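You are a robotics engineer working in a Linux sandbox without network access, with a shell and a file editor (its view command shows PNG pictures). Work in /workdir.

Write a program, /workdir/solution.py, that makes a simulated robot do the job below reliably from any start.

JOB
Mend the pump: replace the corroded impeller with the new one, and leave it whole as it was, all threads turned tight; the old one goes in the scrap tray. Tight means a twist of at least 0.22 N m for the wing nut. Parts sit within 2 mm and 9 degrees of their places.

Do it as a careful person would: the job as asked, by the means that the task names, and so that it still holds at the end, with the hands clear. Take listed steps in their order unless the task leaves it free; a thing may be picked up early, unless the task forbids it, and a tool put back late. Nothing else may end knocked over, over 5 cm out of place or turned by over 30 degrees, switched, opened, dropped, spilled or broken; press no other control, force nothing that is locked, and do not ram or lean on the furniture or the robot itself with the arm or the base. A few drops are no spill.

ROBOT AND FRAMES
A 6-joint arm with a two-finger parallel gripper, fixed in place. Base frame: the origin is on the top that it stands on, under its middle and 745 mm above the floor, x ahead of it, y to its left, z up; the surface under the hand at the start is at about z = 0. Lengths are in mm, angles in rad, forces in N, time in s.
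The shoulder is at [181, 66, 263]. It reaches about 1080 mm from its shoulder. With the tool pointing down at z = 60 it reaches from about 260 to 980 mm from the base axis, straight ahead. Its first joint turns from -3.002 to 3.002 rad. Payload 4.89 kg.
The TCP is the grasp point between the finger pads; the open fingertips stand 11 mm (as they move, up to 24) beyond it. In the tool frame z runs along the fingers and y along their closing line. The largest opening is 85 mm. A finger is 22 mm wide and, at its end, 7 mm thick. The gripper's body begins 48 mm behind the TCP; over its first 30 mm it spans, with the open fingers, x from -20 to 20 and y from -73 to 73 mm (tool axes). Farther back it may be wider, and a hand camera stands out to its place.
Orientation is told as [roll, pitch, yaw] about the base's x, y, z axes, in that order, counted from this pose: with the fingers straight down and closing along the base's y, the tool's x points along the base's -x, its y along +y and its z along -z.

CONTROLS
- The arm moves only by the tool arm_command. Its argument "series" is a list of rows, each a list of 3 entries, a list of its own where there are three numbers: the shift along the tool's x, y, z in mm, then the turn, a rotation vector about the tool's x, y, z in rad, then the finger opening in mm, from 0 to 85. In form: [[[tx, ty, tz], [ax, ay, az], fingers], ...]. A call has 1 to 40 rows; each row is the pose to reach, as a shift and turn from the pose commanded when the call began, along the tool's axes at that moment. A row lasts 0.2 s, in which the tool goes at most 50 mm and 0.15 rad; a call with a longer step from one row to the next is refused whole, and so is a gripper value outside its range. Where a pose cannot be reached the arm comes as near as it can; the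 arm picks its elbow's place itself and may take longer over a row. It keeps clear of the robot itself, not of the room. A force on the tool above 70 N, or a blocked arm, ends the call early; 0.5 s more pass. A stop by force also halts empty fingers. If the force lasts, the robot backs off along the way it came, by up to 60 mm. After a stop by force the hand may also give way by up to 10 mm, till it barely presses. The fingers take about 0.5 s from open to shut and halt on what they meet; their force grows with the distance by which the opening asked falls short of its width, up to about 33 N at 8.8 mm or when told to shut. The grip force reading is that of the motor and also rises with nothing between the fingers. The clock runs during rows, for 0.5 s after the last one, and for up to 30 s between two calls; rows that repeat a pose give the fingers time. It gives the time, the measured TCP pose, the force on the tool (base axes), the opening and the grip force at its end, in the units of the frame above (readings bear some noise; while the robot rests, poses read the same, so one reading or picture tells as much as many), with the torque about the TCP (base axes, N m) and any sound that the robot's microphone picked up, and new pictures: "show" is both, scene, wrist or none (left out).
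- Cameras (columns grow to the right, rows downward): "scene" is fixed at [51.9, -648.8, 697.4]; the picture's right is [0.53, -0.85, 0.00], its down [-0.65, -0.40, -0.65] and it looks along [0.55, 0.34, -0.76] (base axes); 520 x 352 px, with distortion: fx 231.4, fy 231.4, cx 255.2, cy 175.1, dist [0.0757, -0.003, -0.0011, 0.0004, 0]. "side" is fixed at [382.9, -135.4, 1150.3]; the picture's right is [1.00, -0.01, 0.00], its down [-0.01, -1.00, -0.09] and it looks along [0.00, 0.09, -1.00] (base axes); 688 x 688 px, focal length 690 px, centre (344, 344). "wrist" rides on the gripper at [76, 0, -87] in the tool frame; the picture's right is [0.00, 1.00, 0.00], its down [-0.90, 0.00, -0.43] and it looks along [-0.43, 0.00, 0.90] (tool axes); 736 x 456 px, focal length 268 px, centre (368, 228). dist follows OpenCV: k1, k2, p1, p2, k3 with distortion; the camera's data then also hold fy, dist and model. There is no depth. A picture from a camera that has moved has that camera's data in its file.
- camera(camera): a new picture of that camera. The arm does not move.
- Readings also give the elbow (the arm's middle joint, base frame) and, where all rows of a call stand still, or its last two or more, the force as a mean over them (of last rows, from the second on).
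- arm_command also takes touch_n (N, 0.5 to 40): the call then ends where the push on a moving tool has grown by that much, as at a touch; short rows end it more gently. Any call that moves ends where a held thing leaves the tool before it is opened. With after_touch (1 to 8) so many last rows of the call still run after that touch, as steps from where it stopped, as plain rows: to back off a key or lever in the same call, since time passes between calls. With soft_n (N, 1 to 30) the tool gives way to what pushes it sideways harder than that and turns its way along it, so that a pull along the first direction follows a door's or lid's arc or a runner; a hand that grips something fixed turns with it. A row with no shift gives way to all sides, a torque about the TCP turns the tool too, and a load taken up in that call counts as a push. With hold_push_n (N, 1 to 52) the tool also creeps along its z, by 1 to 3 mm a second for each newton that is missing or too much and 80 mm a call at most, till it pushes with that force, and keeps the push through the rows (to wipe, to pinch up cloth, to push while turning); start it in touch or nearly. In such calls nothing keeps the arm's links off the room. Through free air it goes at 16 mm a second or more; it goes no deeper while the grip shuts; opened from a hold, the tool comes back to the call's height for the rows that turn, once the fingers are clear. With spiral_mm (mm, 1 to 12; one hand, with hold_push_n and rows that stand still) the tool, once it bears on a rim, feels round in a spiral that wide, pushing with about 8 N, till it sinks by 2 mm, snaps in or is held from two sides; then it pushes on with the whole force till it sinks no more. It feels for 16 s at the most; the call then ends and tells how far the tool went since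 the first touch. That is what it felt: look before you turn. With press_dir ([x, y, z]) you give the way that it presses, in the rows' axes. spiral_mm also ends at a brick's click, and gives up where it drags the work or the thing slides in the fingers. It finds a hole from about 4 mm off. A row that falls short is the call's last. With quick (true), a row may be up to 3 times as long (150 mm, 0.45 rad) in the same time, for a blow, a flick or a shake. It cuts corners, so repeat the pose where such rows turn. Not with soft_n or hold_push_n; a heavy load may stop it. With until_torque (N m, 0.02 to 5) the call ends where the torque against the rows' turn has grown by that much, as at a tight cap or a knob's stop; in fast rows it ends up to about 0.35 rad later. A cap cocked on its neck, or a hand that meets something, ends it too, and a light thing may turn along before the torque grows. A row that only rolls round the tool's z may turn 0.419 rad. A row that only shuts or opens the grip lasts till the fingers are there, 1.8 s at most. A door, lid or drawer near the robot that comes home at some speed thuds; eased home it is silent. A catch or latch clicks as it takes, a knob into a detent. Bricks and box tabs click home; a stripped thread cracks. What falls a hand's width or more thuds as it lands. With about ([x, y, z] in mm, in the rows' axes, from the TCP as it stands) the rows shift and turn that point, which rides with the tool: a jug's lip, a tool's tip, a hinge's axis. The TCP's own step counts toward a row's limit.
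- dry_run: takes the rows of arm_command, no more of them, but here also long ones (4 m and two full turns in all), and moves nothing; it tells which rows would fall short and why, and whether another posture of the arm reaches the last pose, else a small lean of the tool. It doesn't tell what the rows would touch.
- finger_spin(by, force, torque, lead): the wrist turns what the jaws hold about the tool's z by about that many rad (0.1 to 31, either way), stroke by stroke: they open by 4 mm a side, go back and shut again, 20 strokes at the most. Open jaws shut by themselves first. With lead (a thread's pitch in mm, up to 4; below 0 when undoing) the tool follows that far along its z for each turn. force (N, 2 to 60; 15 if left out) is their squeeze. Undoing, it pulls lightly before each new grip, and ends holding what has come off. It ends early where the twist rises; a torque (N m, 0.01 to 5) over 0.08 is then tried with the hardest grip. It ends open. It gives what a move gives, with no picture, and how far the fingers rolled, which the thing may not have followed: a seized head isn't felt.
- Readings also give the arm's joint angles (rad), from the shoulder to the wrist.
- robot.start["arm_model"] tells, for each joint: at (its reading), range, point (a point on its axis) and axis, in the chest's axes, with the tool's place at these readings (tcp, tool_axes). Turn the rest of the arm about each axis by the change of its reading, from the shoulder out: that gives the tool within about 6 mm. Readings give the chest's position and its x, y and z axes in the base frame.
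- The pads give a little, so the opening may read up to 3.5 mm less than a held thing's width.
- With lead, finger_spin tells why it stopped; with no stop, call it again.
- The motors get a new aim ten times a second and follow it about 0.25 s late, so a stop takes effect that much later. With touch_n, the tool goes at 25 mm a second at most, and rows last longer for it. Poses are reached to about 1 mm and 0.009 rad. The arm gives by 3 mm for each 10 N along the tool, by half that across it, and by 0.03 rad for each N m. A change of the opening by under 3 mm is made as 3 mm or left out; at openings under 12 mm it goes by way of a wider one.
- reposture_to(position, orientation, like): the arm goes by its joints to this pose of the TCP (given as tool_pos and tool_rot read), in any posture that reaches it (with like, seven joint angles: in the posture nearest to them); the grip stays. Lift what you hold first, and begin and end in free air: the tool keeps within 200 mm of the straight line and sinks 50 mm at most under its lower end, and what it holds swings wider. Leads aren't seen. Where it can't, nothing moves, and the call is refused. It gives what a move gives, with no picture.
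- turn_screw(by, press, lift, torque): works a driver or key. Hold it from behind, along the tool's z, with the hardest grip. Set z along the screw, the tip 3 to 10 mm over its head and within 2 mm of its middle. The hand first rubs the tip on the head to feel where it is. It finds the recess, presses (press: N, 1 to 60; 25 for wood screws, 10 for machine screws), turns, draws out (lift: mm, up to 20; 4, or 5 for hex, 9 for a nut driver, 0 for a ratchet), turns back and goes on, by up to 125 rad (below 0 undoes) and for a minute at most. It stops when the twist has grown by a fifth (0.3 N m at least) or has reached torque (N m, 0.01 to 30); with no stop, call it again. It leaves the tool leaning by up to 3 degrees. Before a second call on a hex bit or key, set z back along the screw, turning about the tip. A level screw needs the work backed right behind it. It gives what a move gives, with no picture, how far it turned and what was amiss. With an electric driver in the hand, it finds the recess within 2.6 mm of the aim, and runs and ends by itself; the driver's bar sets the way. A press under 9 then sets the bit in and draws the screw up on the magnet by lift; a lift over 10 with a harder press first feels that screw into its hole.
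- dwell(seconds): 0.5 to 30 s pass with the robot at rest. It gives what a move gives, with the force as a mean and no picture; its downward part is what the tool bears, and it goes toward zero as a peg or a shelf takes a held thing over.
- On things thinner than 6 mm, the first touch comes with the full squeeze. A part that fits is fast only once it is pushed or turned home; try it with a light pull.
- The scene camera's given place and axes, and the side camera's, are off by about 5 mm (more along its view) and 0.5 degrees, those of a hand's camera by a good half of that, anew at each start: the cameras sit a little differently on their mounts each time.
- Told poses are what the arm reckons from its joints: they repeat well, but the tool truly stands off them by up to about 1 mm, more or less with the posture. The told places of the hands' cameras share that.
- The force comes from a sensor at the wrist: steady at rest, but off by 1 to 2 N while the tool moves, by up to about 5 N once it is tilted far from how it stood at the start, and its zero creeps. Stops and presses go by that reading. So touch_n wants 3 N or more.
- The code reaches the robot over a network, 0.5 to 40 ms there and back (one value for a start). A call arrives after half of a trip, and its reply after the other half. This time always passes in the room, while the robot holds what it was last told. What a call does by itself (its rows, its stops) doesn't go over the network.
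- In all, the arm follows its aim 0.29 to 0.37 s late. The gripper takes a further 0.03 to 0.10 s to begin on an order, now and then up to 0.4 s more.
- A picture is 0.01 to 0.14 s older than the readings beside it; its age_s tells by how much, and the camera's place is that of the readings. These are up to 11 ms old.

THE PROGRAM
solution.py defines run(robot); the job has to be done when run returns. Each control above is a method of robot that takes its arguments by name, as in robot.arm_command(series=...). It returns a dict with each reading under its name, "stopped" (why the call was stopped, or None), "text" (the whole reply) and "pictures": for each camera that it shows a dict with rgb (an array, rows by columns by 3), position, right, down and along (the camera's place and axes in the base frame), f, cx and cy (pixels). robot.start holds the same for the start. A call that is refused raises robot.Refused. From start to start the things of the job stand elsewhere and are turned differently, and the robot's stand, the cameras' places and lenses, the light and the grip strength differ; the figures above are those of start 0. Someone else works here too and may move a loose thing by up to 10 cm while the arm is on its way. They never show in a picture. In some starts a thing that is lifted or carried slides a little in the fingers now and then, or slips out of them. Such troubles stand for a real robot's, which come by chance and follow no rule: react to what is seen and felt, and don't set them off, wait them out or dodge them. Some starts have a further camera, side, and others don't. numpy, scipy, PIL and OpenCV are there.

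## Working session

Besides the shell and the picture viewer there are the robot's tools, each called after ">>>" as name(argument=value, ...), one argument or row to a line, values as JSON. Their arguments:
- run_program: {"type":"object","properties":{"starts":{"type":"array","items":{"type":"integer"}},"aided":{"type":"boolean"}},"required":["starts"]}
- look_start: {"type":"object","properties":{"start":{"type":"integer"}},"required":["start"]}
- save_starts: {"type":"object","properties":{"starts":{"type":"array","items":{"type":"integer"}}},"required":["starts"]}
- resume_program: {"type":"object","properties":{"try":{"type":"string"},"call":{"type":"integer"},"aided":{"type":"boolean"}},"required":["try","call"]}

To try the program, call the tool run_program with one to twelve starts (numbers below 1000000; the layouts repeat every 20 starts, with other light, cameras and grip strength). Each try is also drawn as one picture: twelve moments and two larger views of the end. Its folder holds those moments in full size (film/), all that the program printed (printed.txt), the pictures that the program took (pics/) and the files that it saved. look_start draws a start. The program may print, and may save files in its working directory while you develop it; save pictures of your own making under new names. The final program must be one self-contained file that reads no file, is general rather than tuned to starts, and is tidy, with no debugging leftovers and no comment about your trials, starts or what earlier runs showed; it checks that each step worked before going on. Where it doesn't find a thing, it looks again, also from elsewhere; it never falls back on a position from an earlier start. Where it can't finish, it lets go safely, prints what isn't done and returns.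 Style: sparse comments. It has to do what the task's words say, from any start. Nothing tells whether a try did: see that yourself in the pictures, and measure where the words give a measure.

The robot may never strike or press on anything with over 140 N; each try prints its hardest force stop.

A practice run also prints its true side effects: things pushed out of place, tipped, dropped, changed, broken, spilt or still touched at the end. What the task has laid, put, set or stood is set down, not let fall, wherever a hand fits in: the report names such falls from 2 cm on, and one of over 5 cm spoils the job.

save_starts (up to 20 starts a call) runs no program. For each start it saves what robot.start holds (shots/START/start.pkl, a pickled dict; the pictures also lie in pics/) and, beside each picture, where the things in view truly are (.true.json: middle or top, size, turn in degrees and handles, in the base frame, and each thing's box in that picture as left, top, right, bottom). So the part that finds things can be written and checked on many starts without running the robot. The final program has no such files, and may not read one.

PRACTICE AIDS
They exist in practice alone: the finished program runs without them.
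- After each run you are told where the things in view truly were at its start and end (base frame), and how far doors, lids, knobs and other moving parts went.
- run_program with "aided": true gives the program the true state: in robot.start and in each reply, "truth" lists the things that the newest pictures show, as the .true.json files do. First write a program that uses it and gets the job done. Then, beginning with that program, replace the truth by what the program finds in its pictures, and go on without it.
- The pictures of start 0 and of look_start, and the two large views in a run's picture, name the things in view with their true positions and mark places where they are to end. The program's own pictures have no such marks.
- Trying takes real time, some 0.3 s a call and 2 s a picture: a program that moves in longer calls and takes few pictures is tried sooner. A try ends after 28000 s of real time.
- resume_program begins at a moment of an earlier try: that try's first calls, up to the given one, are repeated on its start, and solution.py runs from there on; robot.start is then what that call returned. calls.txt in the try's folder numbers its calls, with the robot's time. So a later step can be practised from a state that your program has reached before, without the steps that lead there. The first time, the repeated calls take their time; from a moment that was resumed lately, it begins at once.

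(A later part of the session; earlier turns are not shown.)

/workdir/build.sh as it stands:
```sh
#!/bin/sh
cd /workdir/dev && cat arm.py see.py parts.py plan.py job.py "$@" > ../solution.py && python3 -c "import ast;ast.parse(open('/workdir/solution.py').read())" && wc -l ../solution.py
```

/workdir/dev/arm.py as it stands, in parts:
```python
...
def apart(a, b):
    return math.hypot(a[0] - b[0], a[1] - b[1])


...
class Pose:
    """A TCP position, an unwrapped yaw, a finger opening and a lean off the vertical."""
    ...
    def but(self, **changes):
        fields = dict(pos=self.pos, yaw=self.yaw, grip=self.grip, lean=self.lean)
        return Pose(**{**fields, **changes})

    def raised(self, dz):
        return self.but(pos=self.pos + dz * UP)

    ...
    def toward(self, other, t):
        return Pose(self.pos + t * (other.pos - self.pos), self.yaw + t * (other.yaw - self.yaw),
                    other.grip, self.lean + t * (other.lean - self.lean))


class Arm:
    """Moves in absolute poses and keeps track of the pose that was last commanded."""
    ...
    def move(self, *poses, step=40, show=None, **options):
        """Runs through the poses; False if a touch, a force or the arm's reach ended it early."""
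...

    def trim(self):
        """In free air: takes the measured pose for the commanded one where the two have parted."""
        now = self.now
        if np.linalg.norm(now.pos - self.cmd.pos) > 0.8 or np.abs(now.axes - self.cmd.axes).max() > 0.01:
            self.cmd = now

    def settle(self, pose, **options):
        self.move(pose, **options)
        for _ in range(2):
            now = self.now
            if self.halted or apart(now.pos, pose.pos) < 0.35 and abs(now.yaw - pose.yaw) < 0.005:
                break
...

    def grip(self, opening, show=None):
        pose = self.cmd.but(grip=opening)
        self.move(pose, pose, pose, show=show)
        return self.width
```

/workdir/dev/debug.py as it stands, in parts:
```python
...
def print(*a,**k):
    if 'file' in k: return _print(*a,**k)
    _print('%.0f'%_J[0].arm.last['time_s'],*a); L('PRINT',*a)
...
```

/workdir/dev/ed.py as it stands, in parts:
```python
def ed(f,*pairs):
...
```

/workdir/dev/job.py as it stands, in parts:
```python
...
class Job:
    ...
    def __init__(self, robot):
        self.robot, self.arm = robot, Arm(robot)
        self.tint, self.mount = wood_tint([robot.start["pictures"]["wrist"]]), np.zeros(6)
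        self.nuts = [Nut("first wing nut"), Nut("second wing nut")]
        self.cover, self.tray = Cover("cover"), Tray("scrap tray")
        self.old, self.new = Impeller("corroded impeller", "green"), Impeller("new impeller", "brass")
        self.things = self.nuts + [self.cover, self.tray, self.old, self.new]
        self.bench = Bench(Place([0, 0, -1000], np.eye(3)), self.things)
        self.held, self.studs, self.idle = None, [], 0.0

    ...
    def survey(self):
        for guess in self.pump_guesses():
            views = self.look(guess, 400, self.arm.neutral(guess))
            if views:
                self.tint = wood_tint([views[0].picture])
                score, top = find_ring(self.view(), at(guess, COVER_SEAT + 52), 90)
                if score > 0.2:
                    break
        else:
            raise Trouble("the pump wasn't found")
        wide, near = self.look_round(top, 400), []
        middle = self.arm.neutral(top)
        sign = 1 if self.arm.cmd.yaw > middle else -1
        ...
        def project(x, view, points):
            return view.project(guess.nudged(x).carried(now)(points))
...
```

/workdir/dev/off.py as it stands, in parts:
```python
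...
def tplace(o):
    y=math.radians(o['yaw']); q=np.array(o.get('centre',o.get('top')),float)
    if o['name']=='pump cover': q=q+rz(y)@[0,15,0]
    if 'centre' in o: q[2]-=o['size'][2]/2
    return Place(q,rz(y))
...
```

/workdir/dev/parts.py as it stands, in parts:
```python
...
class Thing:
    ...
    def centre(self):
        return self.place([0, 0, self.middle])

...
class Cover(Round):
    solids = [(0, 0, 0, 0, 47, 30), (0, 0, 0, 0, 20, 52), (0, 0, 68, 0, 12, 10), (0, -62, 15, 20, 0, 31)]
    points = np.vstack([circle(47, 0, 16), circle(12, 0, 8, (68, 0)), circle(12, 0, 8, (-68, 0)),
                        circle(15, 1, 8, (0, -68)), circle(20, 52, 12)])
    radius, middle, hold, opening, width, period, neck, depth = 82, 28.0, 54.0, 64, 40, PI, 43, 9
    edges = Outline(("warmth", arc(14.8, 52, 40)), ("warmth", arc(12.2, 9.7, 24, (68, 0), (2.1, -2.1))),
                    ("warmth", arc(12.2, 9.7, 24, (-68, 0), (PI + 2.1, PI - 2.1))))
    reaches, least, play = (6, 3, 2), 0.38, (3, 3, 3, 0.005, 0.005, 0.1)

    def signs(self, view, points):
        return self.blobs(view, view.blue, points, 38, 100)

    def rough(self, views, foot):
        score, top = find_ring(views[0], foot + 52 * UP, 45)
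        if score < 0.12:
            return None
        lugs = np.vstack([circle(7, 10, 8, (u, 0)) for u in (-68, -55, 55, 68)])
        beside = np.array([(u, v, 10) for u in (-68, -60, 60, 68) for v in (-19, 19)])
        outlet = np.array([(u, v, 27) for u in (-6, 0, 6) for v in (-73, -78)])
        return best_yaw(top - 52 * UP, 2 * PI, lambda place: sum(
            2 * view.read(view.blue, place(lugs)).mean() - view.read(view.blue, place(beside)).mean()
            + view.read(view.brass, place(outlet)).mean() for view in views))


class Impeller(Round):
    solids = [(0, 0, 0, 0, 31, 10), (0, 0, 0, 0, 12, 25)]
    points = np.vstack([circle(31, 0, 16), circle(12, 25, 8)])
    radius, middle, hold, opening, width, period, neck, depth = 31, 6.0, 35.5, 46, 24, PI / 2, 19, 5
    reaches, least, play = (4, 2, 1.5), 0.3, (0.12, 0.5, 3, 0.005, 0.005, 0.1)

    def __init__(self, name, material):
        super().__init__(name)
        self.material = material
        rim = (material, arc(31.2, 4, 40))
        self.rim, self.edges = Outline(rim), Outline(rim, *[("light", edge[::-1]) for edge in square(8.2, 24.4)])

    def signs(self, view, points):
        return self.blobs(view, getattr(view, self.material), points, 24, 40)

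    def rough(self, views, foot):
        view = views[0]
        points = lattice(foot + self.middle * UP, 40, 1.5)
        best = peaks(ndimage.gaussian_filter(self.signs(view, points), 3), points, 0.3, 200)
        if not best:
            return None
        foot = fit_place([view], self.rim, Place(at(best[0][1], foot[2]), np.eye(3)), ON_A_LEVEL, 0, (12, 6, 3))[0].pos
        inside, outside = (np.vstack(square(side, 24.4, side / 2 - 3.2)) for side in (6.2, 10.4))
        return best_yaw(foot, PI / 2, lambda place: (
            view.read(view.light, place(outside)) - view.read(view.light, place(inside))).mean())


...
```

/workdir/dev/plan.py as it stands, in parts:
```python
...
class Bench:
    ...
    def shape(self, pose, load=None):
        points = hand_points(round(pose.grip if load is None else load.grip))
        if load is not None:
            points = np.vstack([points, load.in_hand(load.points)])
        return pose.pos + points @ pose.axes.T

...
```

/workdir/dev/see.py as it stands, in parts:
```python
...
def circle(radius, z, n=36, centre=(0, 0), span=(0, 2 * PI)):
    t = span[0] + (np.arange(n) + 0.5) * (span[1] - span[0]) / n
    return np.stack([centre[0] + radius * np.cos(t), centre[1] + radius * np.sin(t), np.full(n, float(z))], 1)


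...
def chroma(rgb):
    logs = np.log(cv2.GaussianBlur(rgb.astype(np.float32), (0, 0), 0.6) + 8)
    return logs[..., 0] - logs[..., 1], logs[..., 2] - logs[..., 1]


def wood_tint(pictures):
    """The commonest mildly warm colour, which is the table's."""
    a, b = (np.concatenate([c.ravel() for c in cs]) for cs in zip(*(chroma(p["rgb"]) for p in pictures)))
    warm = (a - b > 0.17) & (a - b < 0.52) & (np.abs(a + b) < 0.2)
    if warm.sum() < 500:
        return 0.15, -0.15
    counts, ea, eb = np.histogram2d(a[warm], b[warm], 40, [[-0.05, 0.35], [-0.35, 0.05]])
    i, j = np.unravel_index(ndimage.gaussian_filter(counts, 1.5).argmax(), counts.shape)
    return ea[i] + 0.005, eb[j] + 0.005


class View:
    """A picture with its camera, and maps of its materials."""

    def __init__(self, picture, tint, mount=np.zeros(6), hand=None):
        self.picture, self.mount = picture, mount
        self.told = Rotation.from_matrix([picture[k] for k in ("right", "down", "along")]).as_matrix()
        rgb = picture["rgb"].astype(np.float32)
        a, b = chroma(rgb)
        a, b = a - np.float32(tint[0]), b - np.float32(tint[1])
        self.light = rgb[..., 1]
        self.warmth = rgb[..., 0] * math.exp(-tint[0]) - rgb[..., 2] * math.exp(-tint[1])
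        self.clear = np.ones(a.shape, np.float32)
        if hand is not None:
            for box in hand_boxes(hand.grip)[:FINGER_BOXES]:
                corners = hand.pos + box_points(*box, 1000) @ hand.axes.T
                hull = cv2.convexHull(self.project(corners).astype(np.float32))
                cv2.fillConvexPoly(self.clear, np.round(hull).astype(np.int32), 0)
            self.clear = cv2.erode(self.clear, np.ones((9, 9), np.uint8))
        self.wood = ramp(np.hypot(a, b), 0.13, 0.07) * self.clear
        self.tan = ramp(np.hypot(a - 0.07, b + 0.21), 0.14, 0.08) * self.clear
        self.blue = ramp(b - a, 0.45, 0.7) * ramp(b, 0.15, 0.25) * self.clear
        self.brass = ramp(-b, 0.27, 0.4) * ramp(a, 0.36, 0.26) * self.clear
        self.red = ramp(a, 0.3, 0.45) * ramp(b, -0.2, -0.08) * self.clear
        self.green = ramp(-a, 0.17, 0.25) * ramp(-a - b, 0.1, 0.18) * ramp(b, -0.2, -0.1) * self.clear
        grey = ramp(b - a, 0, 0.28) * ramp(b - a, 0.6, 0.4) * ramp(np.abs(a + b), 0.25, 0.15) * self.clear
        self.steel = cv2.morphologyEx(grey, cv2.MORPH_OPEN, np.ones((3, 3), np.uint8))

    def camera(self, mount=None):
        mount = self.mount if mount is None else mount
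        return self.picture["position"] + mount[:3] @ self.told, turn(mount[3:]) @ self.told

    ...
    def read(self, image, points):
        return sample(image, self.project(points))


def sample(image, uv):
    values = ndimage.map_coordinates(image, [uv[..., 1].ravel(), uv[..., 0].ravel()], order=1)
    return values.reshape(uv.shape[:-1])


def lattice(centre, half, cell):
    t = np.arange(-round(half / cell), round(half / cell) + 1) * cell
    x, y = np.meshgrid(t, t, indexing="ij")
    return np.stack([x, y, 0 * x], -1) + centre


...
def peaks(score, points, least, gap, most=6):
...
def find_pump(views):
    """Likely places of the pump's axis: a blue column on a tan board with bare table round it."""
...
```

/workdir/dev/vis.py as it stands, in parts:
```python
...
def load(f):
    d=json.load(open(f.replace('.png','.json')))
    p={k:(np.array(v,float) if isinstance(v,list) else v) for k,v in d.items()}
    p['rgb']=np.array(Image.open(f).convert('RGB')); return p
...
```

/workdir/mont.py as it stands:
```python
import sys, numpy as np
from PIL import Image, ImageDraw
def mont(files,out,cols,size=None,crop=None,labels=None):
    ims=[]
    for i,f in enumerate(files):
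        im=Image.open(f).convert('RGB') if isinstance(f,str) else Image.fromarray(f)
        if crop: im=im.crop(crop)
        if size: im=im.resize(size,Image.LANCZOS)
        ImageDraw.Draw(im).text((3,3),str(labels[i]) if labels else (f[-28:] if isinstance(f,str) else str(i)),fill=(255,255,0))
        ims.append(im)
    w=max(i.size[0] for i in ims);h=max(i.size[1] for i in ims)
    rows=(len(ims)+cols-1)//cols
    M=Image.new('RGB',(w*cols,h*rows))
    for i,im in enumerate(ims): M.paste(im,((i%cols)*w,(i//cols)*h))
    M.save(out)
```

```bash
cd /workdir/dev && python3 - <<'E'
import re
s=open('see.py').read()
a=s.index('def wood_tint'); b=s.index('def sample(')
old=s[a:b]
view_init=old[old.index('class View:'):old.index('    def camera(self')]
rest=old[old.index('    def camera(self'):]
view_init=view_init.replace('class View:','class View(Camera):').replace('''        self.picture, self.mount = picture, mount
        self.told = Rotation.from_matrix([picture[k] for k in ("right", "down", "along")]).as_matrix()
''','''        super().__init__(picture, mount)
''').replace('"""A picture with its camera, and maps of its materials."""','"""A picture with maps of its materials, told apart by how their colours differ from the table\'s."""')
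new='''class Camera:
    """The geometry of a picture; mount corrects the camera's told place and axes."""

    def __init__(self, picture, mount=np.zeros(6)):
        self.picture, self.mount = picture, mount
        self.told = Rotation.from_matrix([picture[k] for k in ("right", "down", "along")]).as_matrix()

'''+rest+'''def wood_tint(picture, centre):
    """The commonest colour of the table round centre."""
    points = np.vstack([circle(r, 0, 2 * r, centre) for r in range(110, 240, 4)])
    camera = Camera(picture)
    inside = camera.read(np.ones(picture["rgb"].shape[:2]), points) > 0.99
    a, b = (camera.read(c, points[inside]) for c in chroma(picture["rgb"]))
    counts, ea, eb = np.histogram2d(a, b, 80, [[-0.25, 0.55], [-0.55, 0.25]])
    i, j = np.unravel_index(ndimage.gaussian_filter(counts, 1.5).argmax(), counts.shape)
    return ea[i] + 0.005, eb[j] + 0.005


'''+view_init+'\n'
open('see.py','w').write(s[:a]+new+s[b:])
E
cat > t6.py <<'E'
from off import *
for s in sorted(os.listdir('/workdir/shots'),key=int):
    d=pickle.load(open('/workdir/shots/%s/start.pkl'%s,'rb'))
    out=[]
    for n,p in d['pictures'].items():
        a,b=chroma(p['rgb'])
        counts,ea,eb=np.histogram2d(a.ravel(),b.ravel(),100,[[-0.4,0.6],[-0.6,0.4]])
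        c=ndimage.gaussian_filter(counts,1.5)
        pk=(c==ndimage.maximum_filter(c,7))&(c>c.max()*0.08)
        L=sorted([(-c[i,j],round(ea[i]+.005,2),round(eb[j]+.005,2)) for i,j in zip(*np.nonzero(pk))])[:2]
        out.append('%s %s %s'%(n,np.round(wood_tint(p,d['tool_pos']),2),[(float(x[1]),float(x[2])) for x in L]))
    print(s,d['tool_pos'],' | '.join(out))
E
python3 t6.py; cat t5.py
```

```text
0 [392.9, -333.0, 368.5] scene [-0.02 -0.06] [(-0.14, 0.1), (-0.03, -0.05)] | wrist [ 0.15 -0.13] [(0.15, -0.12), (0.02, 0.03)] | side [ 0.11 -0.12] [(0.1, -0.12), (-0.01, 0.03)]
1 [516.7, -183.7, 382.5] scene [ 0.12 -0.15] [(-0.01, 0.04), (0.12, -0.14)] | wrist [ 0.12 -0.16] [(0.12, -0.15), (0.02, -0.01)] | side [ 0.14 -0.15] [(0.14, -0.14), (0.0, 0.0)]
2 [84.6, -511.2, 423.4] scene [ 0.02 -0.01] [(0.02, -0.02), (0.15, -0.16)] | wrist [-0.01  0.  ] [(-0.01, 0.0), (0.12, -0.15)] | side [0.04 0.  ] [(0.04, -0.01), (0.17, -0.15)]
3 [460.0, -122.6, 362.7] scene [ 0.12 -0.13] [(0.0, 0.03), (0.12, -0.12)] | wrist [ 0.14 -0.14] [(0.14, -0.13), (0.02, 0.0)] | side [ 0.12 -0.14] [(0.12, -0.13), (0.0, 0.02)]
4 [566.5, 3.7, 363.5] scene [ 0.08 -0.11] [(-0.04, 0.05), (0.08, -0.09)] | wrist [ 0.1 -0.1] [(-0.01, 0.05), (0.09, -0.09)] | side [-0.07  0.07] [(-0.06, 0.09), (0.04, -0.07)]
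5 [421.4, -368.8, 450.6] scene [ 0.12 -0.19] [(0.02, -0.03), (0.12, -0.18)] | wrist [ 0.12 -0.18] [(0.12, -0.18), (0.0, -0.02)] | side [ 0.16 -0.2 ] [(0.16, -0.19), (0.03, -0.02)]
6 [280.7, -433.4, 447.5] scene [ 0.1  -0.12] [(-0.03, 0.05), (0.09, -0.12)] | wrist [ 0.12 -0.15] [(0.0, 0.02), (0.12, -0.14)] | side [ 0.12 -0.15] [(0.14, -0.14), (0.0, 0.02)]
7 [401.8, -474.7, 399.1] scene [ 0.12 -0.16] [(0.0, 0.0), (0.12, -0.15)] | wrist [ 0.15 -0.16] [(0.15, -0.15), (0.03, -0.01)] | side [ 0.11 -0.14] [(0.1, -0.13), (-0.01, 0.0)]
8 [536.9, -133.3, 411.7] scene [ 0.09 -0.11] [(-0.04, 0.06), (0.08, -0.1)] | wrist [ 0.12 -0.13] [(0.02, 0.03), (0.12, -0.12)] | side [ 0.14 -0.13] [(0.12, -0.12), (0.0, 0.06)]
9 [496.9, -330.9, 394.0] scene [ 0.14 -0.18] [(0.02, -0.02), (0.14, -0.18)] | wrist [ 0.16 -0.19] [(0.16, -0.18), (0.04, -0.03)] | side [ 0.2  -0.22] [(0.18, -0.21), (0.05, -0.03)]
10 [164.1, -412.7, 383.9] scene [ 0.08 -0.08] [(-0.04, 0.06), (0.08, -0.08)] | wrist [ 0.14 -0.13] [(0.02, 0.04), (0.14, -0.13)] | side [ 0.14 -0.13] [(0.15, -0.13), (0.02, 0.04)]
11 [555.7, -19.9, 424.1] scene [ 0.14 -0.2 ] [(0.02, -0.04), (0.14, -0.19)] | wrist [ 0.15 -0.16] [(0.03, -0.01), (0.15, -0.15)] | side [ 0.12 -0.14] [(0.12, -0.13), (0.0, 0.02)]
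12 [476.9, -66.7, 426.7] scene [ 0.12 -0.12] [(0.0, 0.05), (0.12, -0.12)] | wrist [ 0.05 -0.08] [(-0.04, 0.08), (0.05, -0.07)] | side [0.03 0.02] [(0.02, 0.02), (-0.1, 0.17)]
13 [115.7, -439.1, 401.7] scene [ 0.12 -0.08] [(-0.01, 0.08), (0.12, -0.08)] | wrist [ 0.15 -0.12] [(0.15, -0.12), (0.03, 0.04)] | side [ 0.08 -0.06] [(-0.04, 0.09), (0.08, -0.05)]
14 [342.6, -316.8, 394.1] scene [ 0.14 -0.16] [(0.0, 0.02), (0.14, -0.16)] | wrist [ 0.15 -0.22] [(0.15, -0.21), (0.02, -0.04)] | side [ 0.1  -0.13] [(0.09, -0.13), (-0.04, 0.05)]
15 [265.6, -420.2, 399.9] scene [ 0.14 -0.15] [(0.02, -0.01), (0.15, -0.15)] | wrist [ 0.2 -0.2] [(0.2, -0.19), (0.09, -0.04)] | side [ 0.14 -0.16] [(0.0, 0.02), (0.14, -0.15)]
16 [-348.5, -692.7, 429.2] scene [-0.01  0.03] [(-0.01, 0.03), (0.12, -0.13)] | wrist [0.   0.03] [(0.0, 0.03), (0.14, -0.15)] | side [-0.01  0.03] [(0.12, -0.14), (-0.02, 0.04)]
17 [74.9, -547.3, 441.2] scene [0.03 0.03] [(0.03, 0.02), (0.16, -0.14)] | wrist [0.03 0.02] [(0.02, 0.02), (0.15, -0.15)] | side [0.02 0.05] [(0.15, -0.12), (0.02, 0.05)]
18 [458.6, -179.6, 381.4] scene [ 0.18 -0.19] [(0.06, -0.03), (0.18, -0.19)] | wrist [ 0.18 -0.2 ] [(0.18, -0.19), (0.08, -0.04)] | side [ 0.18 -0.2 ] [(0.18, -0.2), (0.06, -0.04)]
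19 [124.8, -491.5, 383.6] scene [ 0.12 -0.14] [(0.02, 0.02), (0.12, -0.13)] | wrist [-0.01  0.03] [(-0.01, 0.04), (0.1, -0.12)] | side [-0.02  0.03] [(-0.03, 0.02), (0.08, -0.13)]
exec(open('/workdir/dev/off.py').read())
for s in range(20):
    st=pickle.load(open(f'shots/{s}/start.pkl','rb'))
    T=[o for f in glob.glob(f'shots/{s}/pics/*.true.json') for o in json.load(open(f))['things'] if o['name']=='pump cover'][0]
    c=tplace(T).pos; out=[]
    V={k:View(p,wood_tint([p]),hand=Pose(st['tool_pos'],0,85) if k=='wrist' else None) for k,p in st['pictures'].items()}
    for ks in (['scene'],['side'],['wrist'],['scene','wrist'],list(V)):
        t=time.time(); r=find_pump([V[k] for k in ks]); out.append([round(apart(q,c)) for q in r])
    print(s,out,round(time.time()-t,2))
for R in RUNS:
    P=[pic(f) for f in files(R,'over','cal')]; tint=wood_tint(P[:3])
    V=[View(p,tint,hand=handof(p)) for p in P]
    c=tplace(things(P[0],'pump cover')[0]).pos
    t=time.time()
    sc,q=find_ring(V[0],at(c+[20,-30,0],202),90)
    m,cc,sh=calibrate(V,q)
    print(R[14:],'ring %.2f'%sc,q-at(c,202),'mount',m[:3],m[3:]*1000,'c',cc-at(c,202),'share %.2f'%sh,round(time.time()-t,1),np.round(tint,2))
    pickle.dump(dict(tint=tint,mount=m,c=cc),open(R+'/cal.pkl','wb'))
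```

>>> save_starts(
  starts=[20,21,22,23,24,25,26,27,28,29,30,31,32,33,34,35,36,37,38,39],
)

```text
shots/20: start.pkl, pics/000_scene.true.json, pics/000_wrist.true.json, pics/000_side.true.json
shots/21: start.pkl, pics/000_scene.true.json, pics/000_wrist.true.json, pics/000_side.true.json
shots/22: start.pkl, pics/000_scene.true.json, pics/000_wrist.true.json, pics/000_side.true.json
shots/23: start.pkl, pics/000_scene.true.json, pics/000_wrist.true.json, pics/000_side.true.json
shots/24: start.pkl, pics/000_scene.true.json, pics/000_wrist.true.json, pics/000_side.true.json
shots/25: start.pkl, pics/000_scene.true.json, pics/000_wrist.true.json, pics/000_side.true.json
shots/26: start.pkl, pics/000_scene.true.json, pics/000_wrist.true.json, pics/000_side.true.json
shots/27: start.pkl, pics/000_scene.true.json, pics/000_wrist.true.json, pics/000_side.true.json
shots/28: start.pkl, pics/000_scene.true.json, pics/000_wrist.true.json, pics/000_side.true.json
shots/29: start.pkl, pics/000_scene.true.json, pics/000_wrist.true.json, pics/000_side.true.json
shots/30: start.pkl, pics/000_scene.true.json, pics/000_wrist.true.json, pics/000_side.true.json
shots/31: start.pkl, pics/000_scene.true.json, pics/000_wrist.true.json, pics/000_side.true.json
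shots/32: start.pkl, pics/000_scene.true.json, pics/000_wrist.true.json, pics/000_side.true.json
shots/33: start.pkl, pics/000_scene.true.json, pics/000_wrist.true.json, pics/000_side.true.json
shots/34: start.pkl, pics/000_scene.true.json, pics/000_wrist.true.json, pics/000_side.true.json
shots/35: start.pkl, pics/000_scene.true.json, pics/000_wrist.true.json, pics/000_side.true.json
shots/36: start.pkl, pics/000_scene.true.json, pics/000_wrist.true.json, pics/000_side.true.json
shots/37: start.pkl, pics/000_scene.true.json, pics/000_wrist.true.json, pics/000_side.true.json
shots/38: start.pkl, pics/000_scene.true.json, pics/000_wrist.true.json, pics/000_side.true.json
shots/39: start.pkl, pics/000_scene.true.json, pics/000_wrist.true.json, pics/000_side.true.json
```

```bash
cd /workdir/dev && python3 - <<'E'
from ed import ed
ed('see.py',('def wood_tint','class View'),'''def common_colours(a, b):
    counts = ndimage.gaussian_filter(np.histogram2d(a, b, 101, [[-0.505, 0.505]] * 2)[0], 1.5)
    return [colour[:2] for _, colour in peaks(counts, lattice(np.zeros(3), 0.5, 0.01), -0.5, 0.13, 2)]


def wood_tint(picture, pump=None):
    """The table's colour: the commonest round the pump, or else the warmer of table and floor."""
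    a, b = chroma(picture["rgb"])
    if pump is None:
        return max(common_colours(a.ravel(), b.ravel()), key=lambda colour: colour[0] - colour[1])
    uv = Camera(picture).project(np.vstack([circle(r, 0, 2 * r, pump) for r in range(110, 240, 4)]))
    uv = uv[sample(np.ones(a.shape), uv) > 0.99]
    return common_colours(sample(a, uv), sample(b, uv))[0]


''')
ed('job.py','wood_tint([robot.start["pictures"]["wrist"]])','wood_tint(robot.start["pictures"]["wrist"])','wood_tint([p])','wood_tint(p)','wood_tint([views[0].picture])','wood_tint(views[0].picture, guess)')
E
cat ed.py; sed -n '/^def common_colours/,/^class View/p' see.py
cat > t5.py <<'E'
from off import *
os.chdir('/workdir')
for s in range(40):
    st=pickle.load(open(f'shots/{s}/start.pkl','rb'))
    T=[o for f in glob.glob(f'shots/{s}/pics/*.true.json') for o in json.load(open(f))['things'] if o['name']=='pump cover'][0]
    c=tplace(T).pos; out=[]
    V={k:View(p,wood_tint(p),hand=Pose(st['tool_pos'],0,85) if k=='wrist' else None) for k,p in st['pictures'].items()}
    for ks in (['scene'],['wrist'],['scene','wrist'],list(V)):
        r=find_pump([V[k] for k in ks]); out.append([round(apart(q,c)) for q in r])
    print(s,out,[ (np.round(wood_tint(p)-wood_tint(p,c),2).tolist() if k!='wrist' else wood_tint(p).round(2).tolist()) for k,p in st['pictures'].items()])
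E
python3 t5.py
```

```text
def ed(f,*pairs):
    p='/workdir/dev/'+f; s=open(p).read()
    for old,new in zip(pairs[::2],pairs[1::2]):
        if isinstance(old,tuple):
            i=s.index(old[0]); j=s.index(old[1],i) if old[1] else len(s); s=s[:i]+new+s[j:]
        else:
            assert s.count(old)==1,(f,s.count(old),old[:60]); s=s.replace(old,new)
    open(p,'w').write(s)
def common_colours(a, b):
    counts = ndimage.gaussian_filter(np.histogram2d(a, b, 101, [[-0.505, 0.505]] * 2)[0], 1.5)
    return [colour[:2] for _, colour in peaks(counts, lattice(np.zeros(3), 0.5, 0.01), -0.5, 0.13, 2)]


def wood_tint(picture, pump=None):
    """The table's colour: the commonest round the pump, or else the warmer of table and floor."""
    a, b = chroma(picture["rgb"])
    if pump is None:
        return max(common_colours(a.ravel(), b.ravel()), key=lambda colour: colour[0] - colour[1])
    uv = Camera(picture).project(np.vstack([circle(r, 0, 2 * r, pump) for r in range(110, 240, 4)]))
    uv = uv[sample(np.ones(a.shape), uv) > 0.99]
    return common_colours(sample(a, uv), sample(b, uv))[0]


class View(Camera):
0 [[25, 350, 527], [12, 259], [12, 239, 350], [17, 300, 120]] [[0.0, 0.0], [0.15, -0.13], [0.0, -0.01]]
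1 [[12, 507], [], [12, 507], [25, 285, 279]] [[0.0, 0.0], [0.13, -0.15], [0.0, 0.0]]
2 [[17, 445, 308], [25, 436, 304], [17, 445, 304], [17, 338, 445]] [[0.0, 0.0], [0.11, -0.15], [0.0, 0.0]]
3 [[18, 328], [338], [18, 328], [18, 330, 451]] [[0.0, 0.0], [0.13, -0.14], [0.0, -0.01]]
4 [[10], [], [10], [24, 242, 395]] [[0.0, 0.0], [0.09, -0.1], [0.0, 0.0]]
5 [[9, 228, 294], [14, 262, 337], [6, 262, 337], [16, 262, 406]] [[0.01, -0.01], [0.12, -0.18], [0.0, -0.01]]
6 [[32, 303, 452], [19, 234], [19, 234, 452], [25, 234, 373]] [[0.0, 0.0], [0.13, -0.15], [0.0, -0.01]]
7 [[26, 392, 421], [5], [13, 392, 421], [10, 392, 421]] [[0.0, -0.01], [0.15, -0.15], [0.0, 0.0]]
8 [[11, 283], [], [11, 283], [11, 283, 362]] [[0.0, 0.01], [0.12, -0.12], [0.0, 0.0]]
9 [[21, 307, 320], [17], [21, 307, 320], [21, 307, 104]] [[0.01, 0.0], [0.16, -0.19], [0.0, 0.0]]
10 [[16, 258], [18, 386], [18, 386, 258], [18, 277, 349]] [[0.0, 0.01], [0.14, -0.13], [-0.01, 0.01]]
11 [[6], [9], [9], [9, 275, 469]] [[0.0, 0.0], [0.15, -0.16], [0.0, 0.0]]
12 [[19, 791, 855], [19], [19, 791, 855], [19, 273, 295]] [[0.0, 0.0], [0.06, -0.07], [0.0, 0.0]]
13 [[13], [20], [2], [2, 305, 301]] [[0.0, 0.0], [0.15, -0.12], [0.0, 0.0]]
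14 [[12, 261, 399], [9, 249], [11, 249, 399], [13, 157, 268]] [[0.0, 0.0], [0.15, -0.22], [0.01, 0.0]]
15 [[13], [20], [20], [20, 290, 330]] [[0.0, 0.0], [0.2, -0.2], [0.0, 0.0]]
16 [[13, 480], [], [13, 480], [8, 337, 480]] [[0.0, 0.0], [0.14, -0.15], [0.0, 0.0]]
17 [[27, 376], [32, 345, 237], [12, 345, 330], [18, 345, 302]] [[0.0, 0.0], [0.15, -0.16], [0.0, 0.0]]
18 [[17, 454, 268], [16, 280], [19, 454, 270], [17, 454, 270]] [[0.0, 0.0], [0.18, -0.2], [0.0, 0.0]]
19 [[20, 408], [45, 303], [20, 408, 108], [16, 374, 108]] [[0.01, 0.0], [0.11, -0.13], [0.01, 0.0]]
20 [[34, 503], [], [34, 503, 264], [12, 237, 491]] [[0.0, 0.0], [0.16, -0.16], [0.0, 0.0]]
21 [[18, 412], [18, 310], [18, 310, 412], [18, 310, 577]] [[0.0, 0.01], [0.12, -0.17], [0.0, 0.0]]
22 [[26, 411, 310], [17], [26, 411, 310], [5, 411, 370]] [[0.0, 0.0], [0.15, -0.16], [0.0, -0.01]]
23 [[11, 296], [], [11, 296], [21, 287, 296]] [[0.0, 0.0], [0.1, -0.18], [0.01, 0.01]]
24 [[18, 324, 542], [], [18, 324, 542], [12, 364, 389]] [[0.0, 0.0], [0.16, -0.19], [0.0, 0.0]]
25 [[23, 242, 279], [31, 254], [23, 254, 279], [26, 254, 126]] [[0.0, -0.01], [0.15, -0.23], [0.0, -0.01]]
26 [[27], [20], [19, 194], [7, 284, 301]] [[0.0, 0.0], [0.14, -0.18], [0.0, 0.0]]
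27 [[17, 297], [19, 308, 431], [19, 297, 431], [5, 297, 431]] [[0.0, 0.0], [0.12, -0.16], [0.0, 0.0]]
28 [[18, 305, 717], [25, 365, 249], [18, 365, 305], [6, 365, 287]] [[0.0, 0.0], [0.14, -0.17], [0.0, 0.0]]
29 [[11, 588], [], [11, 588], [11, 290, 447]] [[0.0, 0.0], [0.08, -0.15], [0.01, 0.0]]
30 [[6, 277], [285], [6, 285, 325], [18, 295, 344]] [[0.0, 0.01], [0.1, -0.13], [0.0, 0.0]]
31 [[23, 630, 256], [9], [5, 630, 256], [13, 276, 542]] [[0.0, -0.01], [0.12, -0.15], [0.0, 0.0]]
32 [[32, 398, 278], [19], [19, 398, 278], [20, 384, 398]] [[0.0, -0.01], [0.16, -0.19], [0.0, -0.01]]
33 [[13], [10], [13], [10, 327, 368]] [[0.0, 0.0], [0.15, -0.12], [0.0, 0.0]]
34 [[22, 381, 248], [25], [22, 381, 248], [25, 286, 381]] [[0.0, -0.01], [0.13, -0.12], [0.0, -0.01]]
35 [[22, 338], [41, 359, 477], [22, 331, 477], [2, 129, 331]] [[0.0, 0.0], [0.09, -0.13], [0.0, -0.01]]
36 [[27, 430, 267], [], [27, 430, 267], [27, 277, 271]] [[0.0, 0.0], [0.1, -0.12], [0.0, -0.01]]
37 [[18, 456, 225], [5], [6, 456, 225], [6, 131, 284]] [[0.0, 0.0], [0.1, -0.15], [0.0, 0.0]]
38 [[28, 546], [25, 301], [19, 301, 546], [19, 301, 254]] [[0.01, 0.0], [0.11, -0.16], [0.0, 0.0]]
39 [[19, 482, 334], [4, 384], [4, 482, 384], [20, 314, 482]] [[0.0, 0.0], [0.13, -0.17], [0.01, 0.0]]
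```

```bash
cd /workdir && grep -n -E "fit|gauge|outline" runs/019_start15/log.txt | sed -n 1,60p | cut -c1-230
```

```text
10:  34.1 #18   > outline [-0.163, 0.966, -1.581, 0.006, -0.003, -0.006, 1.411, -2.365, -0.009] share 0.85
12:  34.1 #18   > refit first wing nut [211.0, -568.3, 160.0] y88.8 t0 TRUE [212.0, -568.0, 171.0] y-90.0 t0 0.1s
14:  34.1 #18   > refit second wing nut [211.7, -432.0, 160.0] y89.8 t0 TRUE [212.0, -432.0, 171.0] y-90.0 t0 0.1s
16:  34.1 #18   > refit scrap tray [271.4, -665.4, 0.0] y7.5 t0 TRUE [274.0, -667.0, 4.0] y7.0 tNone 0.0s
18:  34.1 #18   > outline [0.158, 2.739, -0.0, 0.0, -0.0, 0.089] share 0.50
19:  34.1 #18   > outline [-0.865, -2.128, 0.0, 0.0, -0.0, 0.035] share 0.47
20:  34.1 #18   > refit new impeller [125.7, -618.3, -0.0] y8.9 t0 TRUE [126.0, -619.0, 13.0] y-114.0 t0 0.1s
26:  40.2 #24   > refit first wing nut [210.9, -568.1, 160.0] y90.0 t0 TRUE [212.0, -568.0, 171.0] y-90.0 t0 0.1s
53: 165.1 #49   > refit second wing nut [211.3, -432.1, 160.0] y89.3 t0 TRUE [212.0, -432.0, 171.0] y-90.0 t0 0.1s
79: 287.7 #74   > outline [-0.078, -0.139, 0.001, 0.0, -0.0, -0.03] share 0.84
80: 287.7 #74   > refit cover [211.3, -500.5, 150.0] y-90.2 t0 TRUE [212.0, -500.0, 176.0] y-90.0 t0 0.1s
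82: 290.4 #75   > outline [-0.199, -0.898, -0.001, 0.0, -0.0, 0.029] share 0.72
83: 290.4 #75   > refit cover [211.1, -500.4, 150.0] y-90.2 t0 TRUE [212.0, -500.0, 176.0] y-90.0 t0 0.2s
85: 292.8 #76   > outline [-0.183, -1.09, -0.0, 0.0, 0.0, -0.033] share 0.83
86: 292.8 #76   > refit cover [211.0, -500.5, 150.0] y-90.3 t0 TRUE [212.0, -500.0, 176.0] y-90.0 t0 0.1s
100: 313.7 #88   > outline [-0.07, 0.03, 0.001, -0.0, 0.0, -0.0] share 0.85
101: 313.7 #88   > outline [-0.015, -0.165, 0.001, -0.0, -0.0, -0.029] share 0.78
102: 313.7 #88   > refit corroded impeller [211.3, -500.5, 152.0] y1.8 t0 TRUE [212.0, -500.0, 165.0] y-90.0 t0 0.1s
104: 316.4 #89   > outline [0.398, -1.034, 0.001, -0.0, 0.0, -0.0] share 0.74
105: 316.4 #89   > outline [-0.455, -0.764, 0.001, 0.0, -0.0, -0.04] share 0.60
106: 316.4 #89   > refit corroded impeller [211.3, -500.8, 152.0] y2.3 t0 TRUE [212.0, -500.0, 165.0] y-90.0 t0 0.2s
108: 318.7 #90   > outline [-1.234, -2.0, 0.0, -0.0, -0.0, -0.022] share 0.52
109: 318.7 #90   > outline [-0.445, -0.419, 0.001, 0.0, -0.0, -0.012] share 0.55
110: 318.7 #90   > refit corroded impeller [211.1, -500.2, 152.0] y3.9 t0 TRUE [212.0, -500.0, 165.0] y-90.0 t0 0.1s
119: 329.2 #97   > refit scrap tray [274.4, -668.4, 0.0] y7.5 t0 TRUE [274.0, -667.0, 4.0] y7.0 tNone 0.1s
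125: 339.5 #103   > refit scrap tray [274.4, -668.4, 0.0] y7.5 t0 TRUE [274.0, -667.0, 4.0] y7.0 tNone 0.0s
126: 339.5 #103   > outline [-0.363, -0.018, -0.0, -0.0, 0.0, 0.278] share 0.75
127: 339.5 #103   > outline [-0.035, -0.155, -0.0, 0.0, -0.0, 0.256] share 0.55
128: 339.5 #103   > refit corroded impeller [273.9, -668.0, 4.0] y90.3 t0 TRUE [275.0, -668.0, 17.0] y-105.0 t0 0.1s
130: 344.8 #105   > outline [-0.906, -0.921, 0.001, 0.0, -0.0, -0.001] share 0.57
131: 344.8 #105   > outline [0.774, -0.141, 0.001, -0.0, -0.0, -0.021] share 0.63
132: 344.8 #105   > refit new impeller [125.6, -619.3, 0.0] y66.4 t0 TRUE [126.0, -619.0, 13.0] y-114.0 t0 0.2s
134: 347.8 #106   > outline [-0.414, 0.086, 0.001, 0.0, -0.0, 0.0] share 0.68
135: 347.8 #106   > outline [0.577, -0.116, 0.001, 0.0, -0.0, 0.033] share 0.70
136: 347.8 #106   > refit new impeller [125.7, -619.3, 0.0] y64.9 t0 TRUE [126.0, -619.0, 13.0] y-114.0 t0 0.2s
138: 350.0 #107   > outline [0.975, -0.145, 0.0, 0.0, -0.0, -0.062] share 0.77
139: 350.0 #107   > outline [0.59, 0.001, 0.001, -0.0, 0.0, 0.011] share 0.55
140: 350.0 #107   > refit new impeller [125.8, -619.5, 0.0] y66.0 t0 TRUE [126.0, -619.0, 13.0] y-114.0 t0 0.1s
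148: 355.6 #114 run/fit 20  [211.3, -501.2, 220.9] [0.0, 0.01, -1.0] w 23.7 F [-0.34, 0.35, -1.57] Tz 0.0    d022_fit
149: 360.3 #114   > outline [-0.22, -0.788, -0.567, -0.0, -0.001, 0.006] share 0.83
150: 360.3 #114   > gauge new impeller in hand [-0.7 -0.8 35.2] 0.1s
151: 360.3 #115 run/fit 1  [211.4, -500.0, 216.0] [0.0, 0.01, -1.0] w 23.7 F [-0.2, 0.4, -1.1] Tz 0.02    
152: 361.4 #116 run/fit 1  [211.4, -500.0, 215.5] [-0.0, 0.0, -0.99] w 23.7 F [-0.4, 0.2, -1.7] Tz 0.02    
153: 362.3 #117 run/fit 1  [213.0, -499.7, 215.0] [0.0, -0.0, -0.99] w 23.7 F [-0.2, 0.3, -1.4] Tz 0.02    
154: 363.2 #118 run/fit 17 {'touch_n': 4} [211.8, -499.5, 206.5] [0.0, -0.0, -0.99] w 23.7 F [-0.8, 0.8, -1.7] Tz -0.01 stopped in row 7: the force on the tool changed by as much as was aske   
155: 365.1 #119 run/fit 2 {'hold_push_n': 10, 'spiral_mm': 3} [210.6, -499.2, 187.7] [0.01, -0.01, -1.0] w 23.7 F [-2.61, 0.95, 4.0] Tz 0.01 stopped in row 2: it sank and bears again, or is held from two sides;    
156: 373.8 #120 fit/release 3  [210.6, -499.2, 187.7] [0.01, -0.01, -1.0] w 42.0 F [0.39, 0.51, 0.34] Tz 0.01    
157: 375.4 #121 run/fit 5  [210.5, -498.8, 223.8] [0.01, -0.01, -1.0] w 42.0 F [-0.1, 0.5, -0.2] Tz -0.01    d023_fit
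158: 377.1 #121   > outline [-0.231, -0.216, -0.0, 0.0, -0.0, 0.156] share 0.97
159: 377.1 #121   > outline [-0.054, -0.18, -0.0, 0.0, 0.0, -0.158] share 0.75
160: 377.1 #121   > refit new impeller [211.1, -500.8, 152.0] y-5.6 t0 TRUE [212.0, -500.0, 165.0] y180.0 t0 0.1s
162: 381.6 #123   > outline [-0.296, -0.196, -0.002, 0.0, -0.0, -0.007] share 0.93
163: 381.6 #123   > refit cover [450.4, -500.4, -0.0] y-63.6 t0 TRUE [451.4, -500.2, 26.0] y-63.0 t0 0.1s
165: 384.5 #124   > outline [-0.077, -0.079, -0.0, 0.0, 0.0, -0.007] share 0.76
166: 384.5 #124   > refit cover [450.3, -500.5, -0.0] y-63.6 t0 TRUE [451.4, -500.2, 26.0] y-63.0 t0 0.1s
168: 386.8 #125   > outline [0.058, -1.218, -0.002, -0.0, -0.0, 0.012] share 0.90
169: 386.8 #125   > refit cover [450.4, -500.7, -0.0] y-63.7 t0 TRUE [451.4, -500.2, 26.0] y-63.0 t0 0.1s
177: 392.6 #132 run/fit 20  [210.5, -500.6, 234.9] [0.01, 0.0, -1.58] w 40.0 F [0.4, 0.3, -4.5] Tz -0.01    d027_fit
178: 397.3 #132   > outline [1.12, -0.405, 0.148, 0.0, 0.001, -0.006] share 0.79
179: 397.3 #132   > gauge cover in hand [ 0.6 -0.4 54.5] 0.1s
```

```bash
cd /workdir && cat > dev/e6.py <<'E'

def run(robot):
    arm=Arm(robot); np.set_printoptions(precision=2,suppress=True)
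    p=arm.cmd.raised(-20)
    def rep(t): 
        n=arm.now; print(t,n.pos-arm.cmd.pos,round((n.yaw-arm.cmd.yaw)*1000,1),(n.lean*1000).round(1))
    for i in range(4): arm.move(p); rep('same1')
    for i in range(3): arm.move(p,p,p); rep('same3')
    for i in range(5):
        arm.move(p.raised(-20)); rep('down'); arm.move(p); rep('up')
    for i in range(6):
        arm.move(p.raised(-2*i-2)); rep('small')
    for i in range(4):
        arm.move(p.raised(-20),step=2,touch_n=5); rep('touchdown'); arm.move(p,step=2,touch_n=5); rep('touchup')
    for i in range(4):
        arm.move(p.but(pos=p.pos+[0.3*i,0,0])); rep('tiny')
    for i in range(3):
        robot.dwell(seconds=1); arm.move(arm.cmd); rep('dwell')
E
cat dev/arm.py dev/e6.py > solution.py
```

```text
(no output)
```

>>> run_program(
  starts=[1,15],
  aided=true,
)

```text
start 1: the program ran to its end; ended at 49 s after 41 calls; force stops 0; side effects: none; picture: runs/021_start1/film.png
truly, at the start (base frame, mm): new impeller middle [460.0, -323.0, 13.0], turned 34.0 degrees; pump cover middle [316.0, -179.0, 176.0], turned -45.0 degrees; wing nut middle [279.0, -120.0, 171.0], turned -45.0 degrees; wing nut middle [375.0, -216.0, 171.0], turned -45.0 degrees; corroded impeller middle [327.0, -168.0, 165.0], turned -45.0 degrees; scrap tray inside top [629.0, -325.0, 4.0], turned -45.0 degrees; scrap tray middle [629.0, -325.0, 14.0], turned -45.0 degrees
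truly, at the end (base frame, mm): new impeller middle [460.0, -323.0, 13.0], turned 34.0 degrees; pump cover middle [316.0, -179.0, 176.0], turned -45.0 degrees; wing nut middle [279.0, -120.0, 171.0], turned -45.0 degrees; wing nut middle [375.0, -216.0, 171.0], turned -45.0 degrees; corroded impeller middle [327.0, -168.0, 165.0], turned -45.0 degrees; scrap tray inside top [629.0, -325.0, 4.0], turned -45.0 degrees; scrap tray middle [629.0, -325.0, 14.0], turned -45.0 degrees
same1 [ 0.6  0.1 -0.2] 0.0 [0. 2. 0.]
same1 [0.6 0.1 0. ] 0.0 [0. 0. 0.]
same1 [0.6 0.1 0. ] 0.0 [0. 0. 0.]
same1 [0.6 0.1 0. ] 0.0 [0. 0. 0.]
same3 [0.6 0.1 0. ] 0.0 [0. 0. 0.]
same3 [0.6 0.1 0. ] 0.0 [0. 0. 0.]
same3 [0.6 0.1 0. ] 0.0 [0. 0. 0.]
down [ 0.6 -0.1  0.4] 0.0 [0. 2. 0.]
up [0.3 0.3 0.7] 0.0 [0. 0. 0.]
down [ 0.6 -0.1  0. ] 0.0 [0. 2. 0.]
up [ 0.3  0.3 -0.4] 0.0 [0. 0. 0.]
down [0.5 0.  0.3] 0.0 [0. 2. 0.]
up [0.4 0.3 0.1] 0.0 [0. 0. 0.]
down [-0.1  0.1 -0.1] 0.0 [0. 0. 0.]
up [0.1 0.4 0.6] 0.0 [0. 0. 0.]
down [0.3 0.3 0.1] 0.0 [0. 2. 0.]
up [-0.2  0.6  0. ] 0.0 [0. 0. 0.]
small [-0.2  0.5 -0.2] 0.0 [0. 2. 0.]
small [0.  0.6 0.8] 0.0 [0. 0. 0.]
small [0.1 0.2 0.5] 0.0 [0. 0. 0.]
small [-0.1  0.2  0.2] 0.0 [0. 0. 0.]
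small [-0.2  0.2  0.2] 0.0 [0. 0. 0.]
small [-0.1  0.2  0.1] 0.0 [0. 2. 0.]
touchdown [0.  0.5 0. ] 0.0 [0. 0. 0.]
touchup [-0.2  0.2 -0.2] 0.0 [0. 0. 0.]
touchdown [-0.4  0.2  0.2] 0.0 [0. 0. 0.]
touchup [ 0.1 -0.5  0. ] 0.0 [0. 0. 0.]
touchdown [-0.1  0.1  0.4] 0.0 [0. 0. 0.]
touchup [-0.2  0.2  0. ] 0.0 [0. 0. 0.]
touchdown [ 0.1  0.  -0.2] 0.0 [0. 0. 0.]
touchup [-0.2  0.6  0.1] 0.0 [0. 0. 0.]
tiny [-0.2  0.6  0. ] 0.0 [0. 0. 0.]
tiny [-0.5  0.6  0. ] 0.0 [0. 0. 0.]
tiny [ 0.2 -0.3  0.1] 0.0 [0. 0. 0.]
tiny [-0.1 -0.3  0. ] 0.0 [0. 0. 0.]
dwell [-0.1 -0.3  0. ] 0.0 [0. 0. 0.]
dwell [-0.1 -0.3  0. ] 0.0 [0. 0. 0.]
dwell [-0.1 -0.3  0. ] 0.0 [0. 0. 0.]

start 15: the program ran to its end; ended at 54 s after 41 calls; force stops 0; side effects: none; picture: runs/021_start15/film.png
truly, at the start (base frame, mm): new impeller middle [126.0, -619.0, 13.0], turned -114.0 degrees; pump cover middle [197.0, -500.0, 176.0], turned -90.0 degrees; wing nut middle [212.0, -432.0, 171.0], turned -90.0 degrees; wing nut middle [212.0, -568.0, 171.0], turned -90.0 degrees; corroded impeller middle [212.0, -500.0, 165.0], turned -90.0 degrees; scrap tray inside top [274.0, -667.0, 4.0], turned 7.0 degrees
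truly, at the end (base frame, mm): new impeller middle [126.0, -619.0, 13.0], turned -114.0 degrees; pump cover middle [197.0, -500.0, 176.0], turned -90.0 degrees; wing nut middle [212.0, -432.0, 171.0], turned -90.0 degrees; wing nut middle [212.0, -568.0, 171.0], turned -90.0 degrees; corroded impeller middle [212.0, -500.0, 165.0], turned -90.0 degrees; scrap tray inside top [274.0, -667.0, 4.0], turned 7.0 degrees; scrap tray middle [274.0, -667.0, 14.0], turned 7.0 degrees
same1 [0.2 0.  0.8] 0.0 [2. 0. 0.]
same1 [ 0.2 -0.1  0. ] 0.0 [0. 0. 0.]
same1 [ 0.2 -0.1  0. ] 0.0 [0. 0. 0.]
same1 [ 0.2 -0.1  0. ] 0.0 [0. 0. 0.]
same3 [ 0.2 -0.1  0. ] 0.0 [0. 0. 0.]
same3 [ 0.2 -0.1  0. ] 0.0 [0. 0. 0.]
same3 [ 0.2 -0.1  0. ] 0.0 [0. 0. 0.]
down [ 0.2 -0.3  0.7] 0.0 [2. 0. 0.]
up [ 0.2 -0.1  0. ] 0.0 [ 0.  0. -0.]
down [0.2 0.2 0.5] 0.0 [2. 0. 0.]
up [0.2 0.4 0.2] 0.0 [ 0.  0. -0.]
down [0.2 0.1 0.3] 0.0 [ 2.  0. -0.]
up [0.2 0.  0.6] 0.0 [ 0.  0. -0.]
down [ 0.2 -0.1  0. ] 0.0 [ 2.  0. -0.]
up [ 0.3  0.  -0.4] 0.0 [ 0.  0. -0.]
down [ 0.4 -0.2  0.3] 0.0 [ 2.  0. -0.]
up [ 0.3 -0.2 -0.2] 0.0 [0. 0. 0.]
small [ 0.3 -0.4 -0.2] 0.0 [ 0.  0. -0.]
small [ 0.4 -0.1  0.3] 0.0 [ 2.  0. -0.]
small [ 0.3 -0.1 -0.1] 0.0 [2. 0. 0.]
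small [ 0.3 -0.1 -0.1] 0.0 [2. 0. 0.]
small [ 0.6 -0.1  0.4] 0.0 [0. 0. 0.]
small [ 0.4 -0.2  0.2] 0.0 [0. 0. 0.]
touchdown [-0.1  0.2  0.2] 0.0 [2. 0. 0.]
touchup [-0.1 -0.1  0.3] 0.0 [0. 0. 0.]
touchdown [ 0.   0.  -0.1] 0.0 [2. 0. 0.]
touchup [ 0.1 -0.2  0.2] 0.0 [0. 0. 0.]
touchdown [ 0.1 -0.1  0.4] 0.0 [2. 0. 0.]
touchup [ 0.2 -0.2  0.2] 0.0 [ 0.  0. -0.]
touchdown [0.4 0.  0.3] 0.0 [ 2.  0. -0.]
touchup [ 0.5 -0.4  0.1] 0.0 [ 0.  0. -0.]
tiny [ 0.5 -0.5  0.1] 0.0 [ 0.  0. -0.]
tiny [ 0.2 -0.5  0.1] 0.0 [ 0.  0. -0.]
tiny [-0.1 -0.5  0.1] 0.0 [ 0.  0. -0.]
tiny [-0.4 -0.5  0.1] 0.0 [ 0.  0. -0.]
dwell [-0.4 -0.5  0.1] 0.0 [ 0.  0. -0.]
dwell [-0.4 -0.5  0.1] 0.0 [ 0.  0. -0.]
dwell [-0.4 -0.5  0.1] 0.0 [ 0.  0. -0.]
```

```bash
cd /workdir/dev && python3 - <<'E'
from ed import ed
ed('arm.py',('    def trim(self)','    def grip(self'),'''    def trim(self):
        """In free air: draws the record of the commanded pose toward the measured one."""
        now = self.now
        parted = np.linalg.norm(now.pos - self.cmd.pos) > 1.5 or np.abs(now.axes - self.cmd.axes).max() > 0.012
        self.cmd = now if parted else self.cmd.toward(now, 0.4)

    def settle(self, pose):
        self.trim()
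        self.move(pose, pose)

''')
ed('parts.py','(0.12, 0.5, 3, 0.005, 0.005, 0.1)','(0.12, 0.05, 3, 0.005, 0.005, 0.1)','(3, 3, 3, 0.005, 0.005, 0.1)','(3, 0.2, 3, 0.005, 0.005, 0.1)')
E
cd .. && ./build.sh debug.py
```

```text
1549 ../solution.py
```

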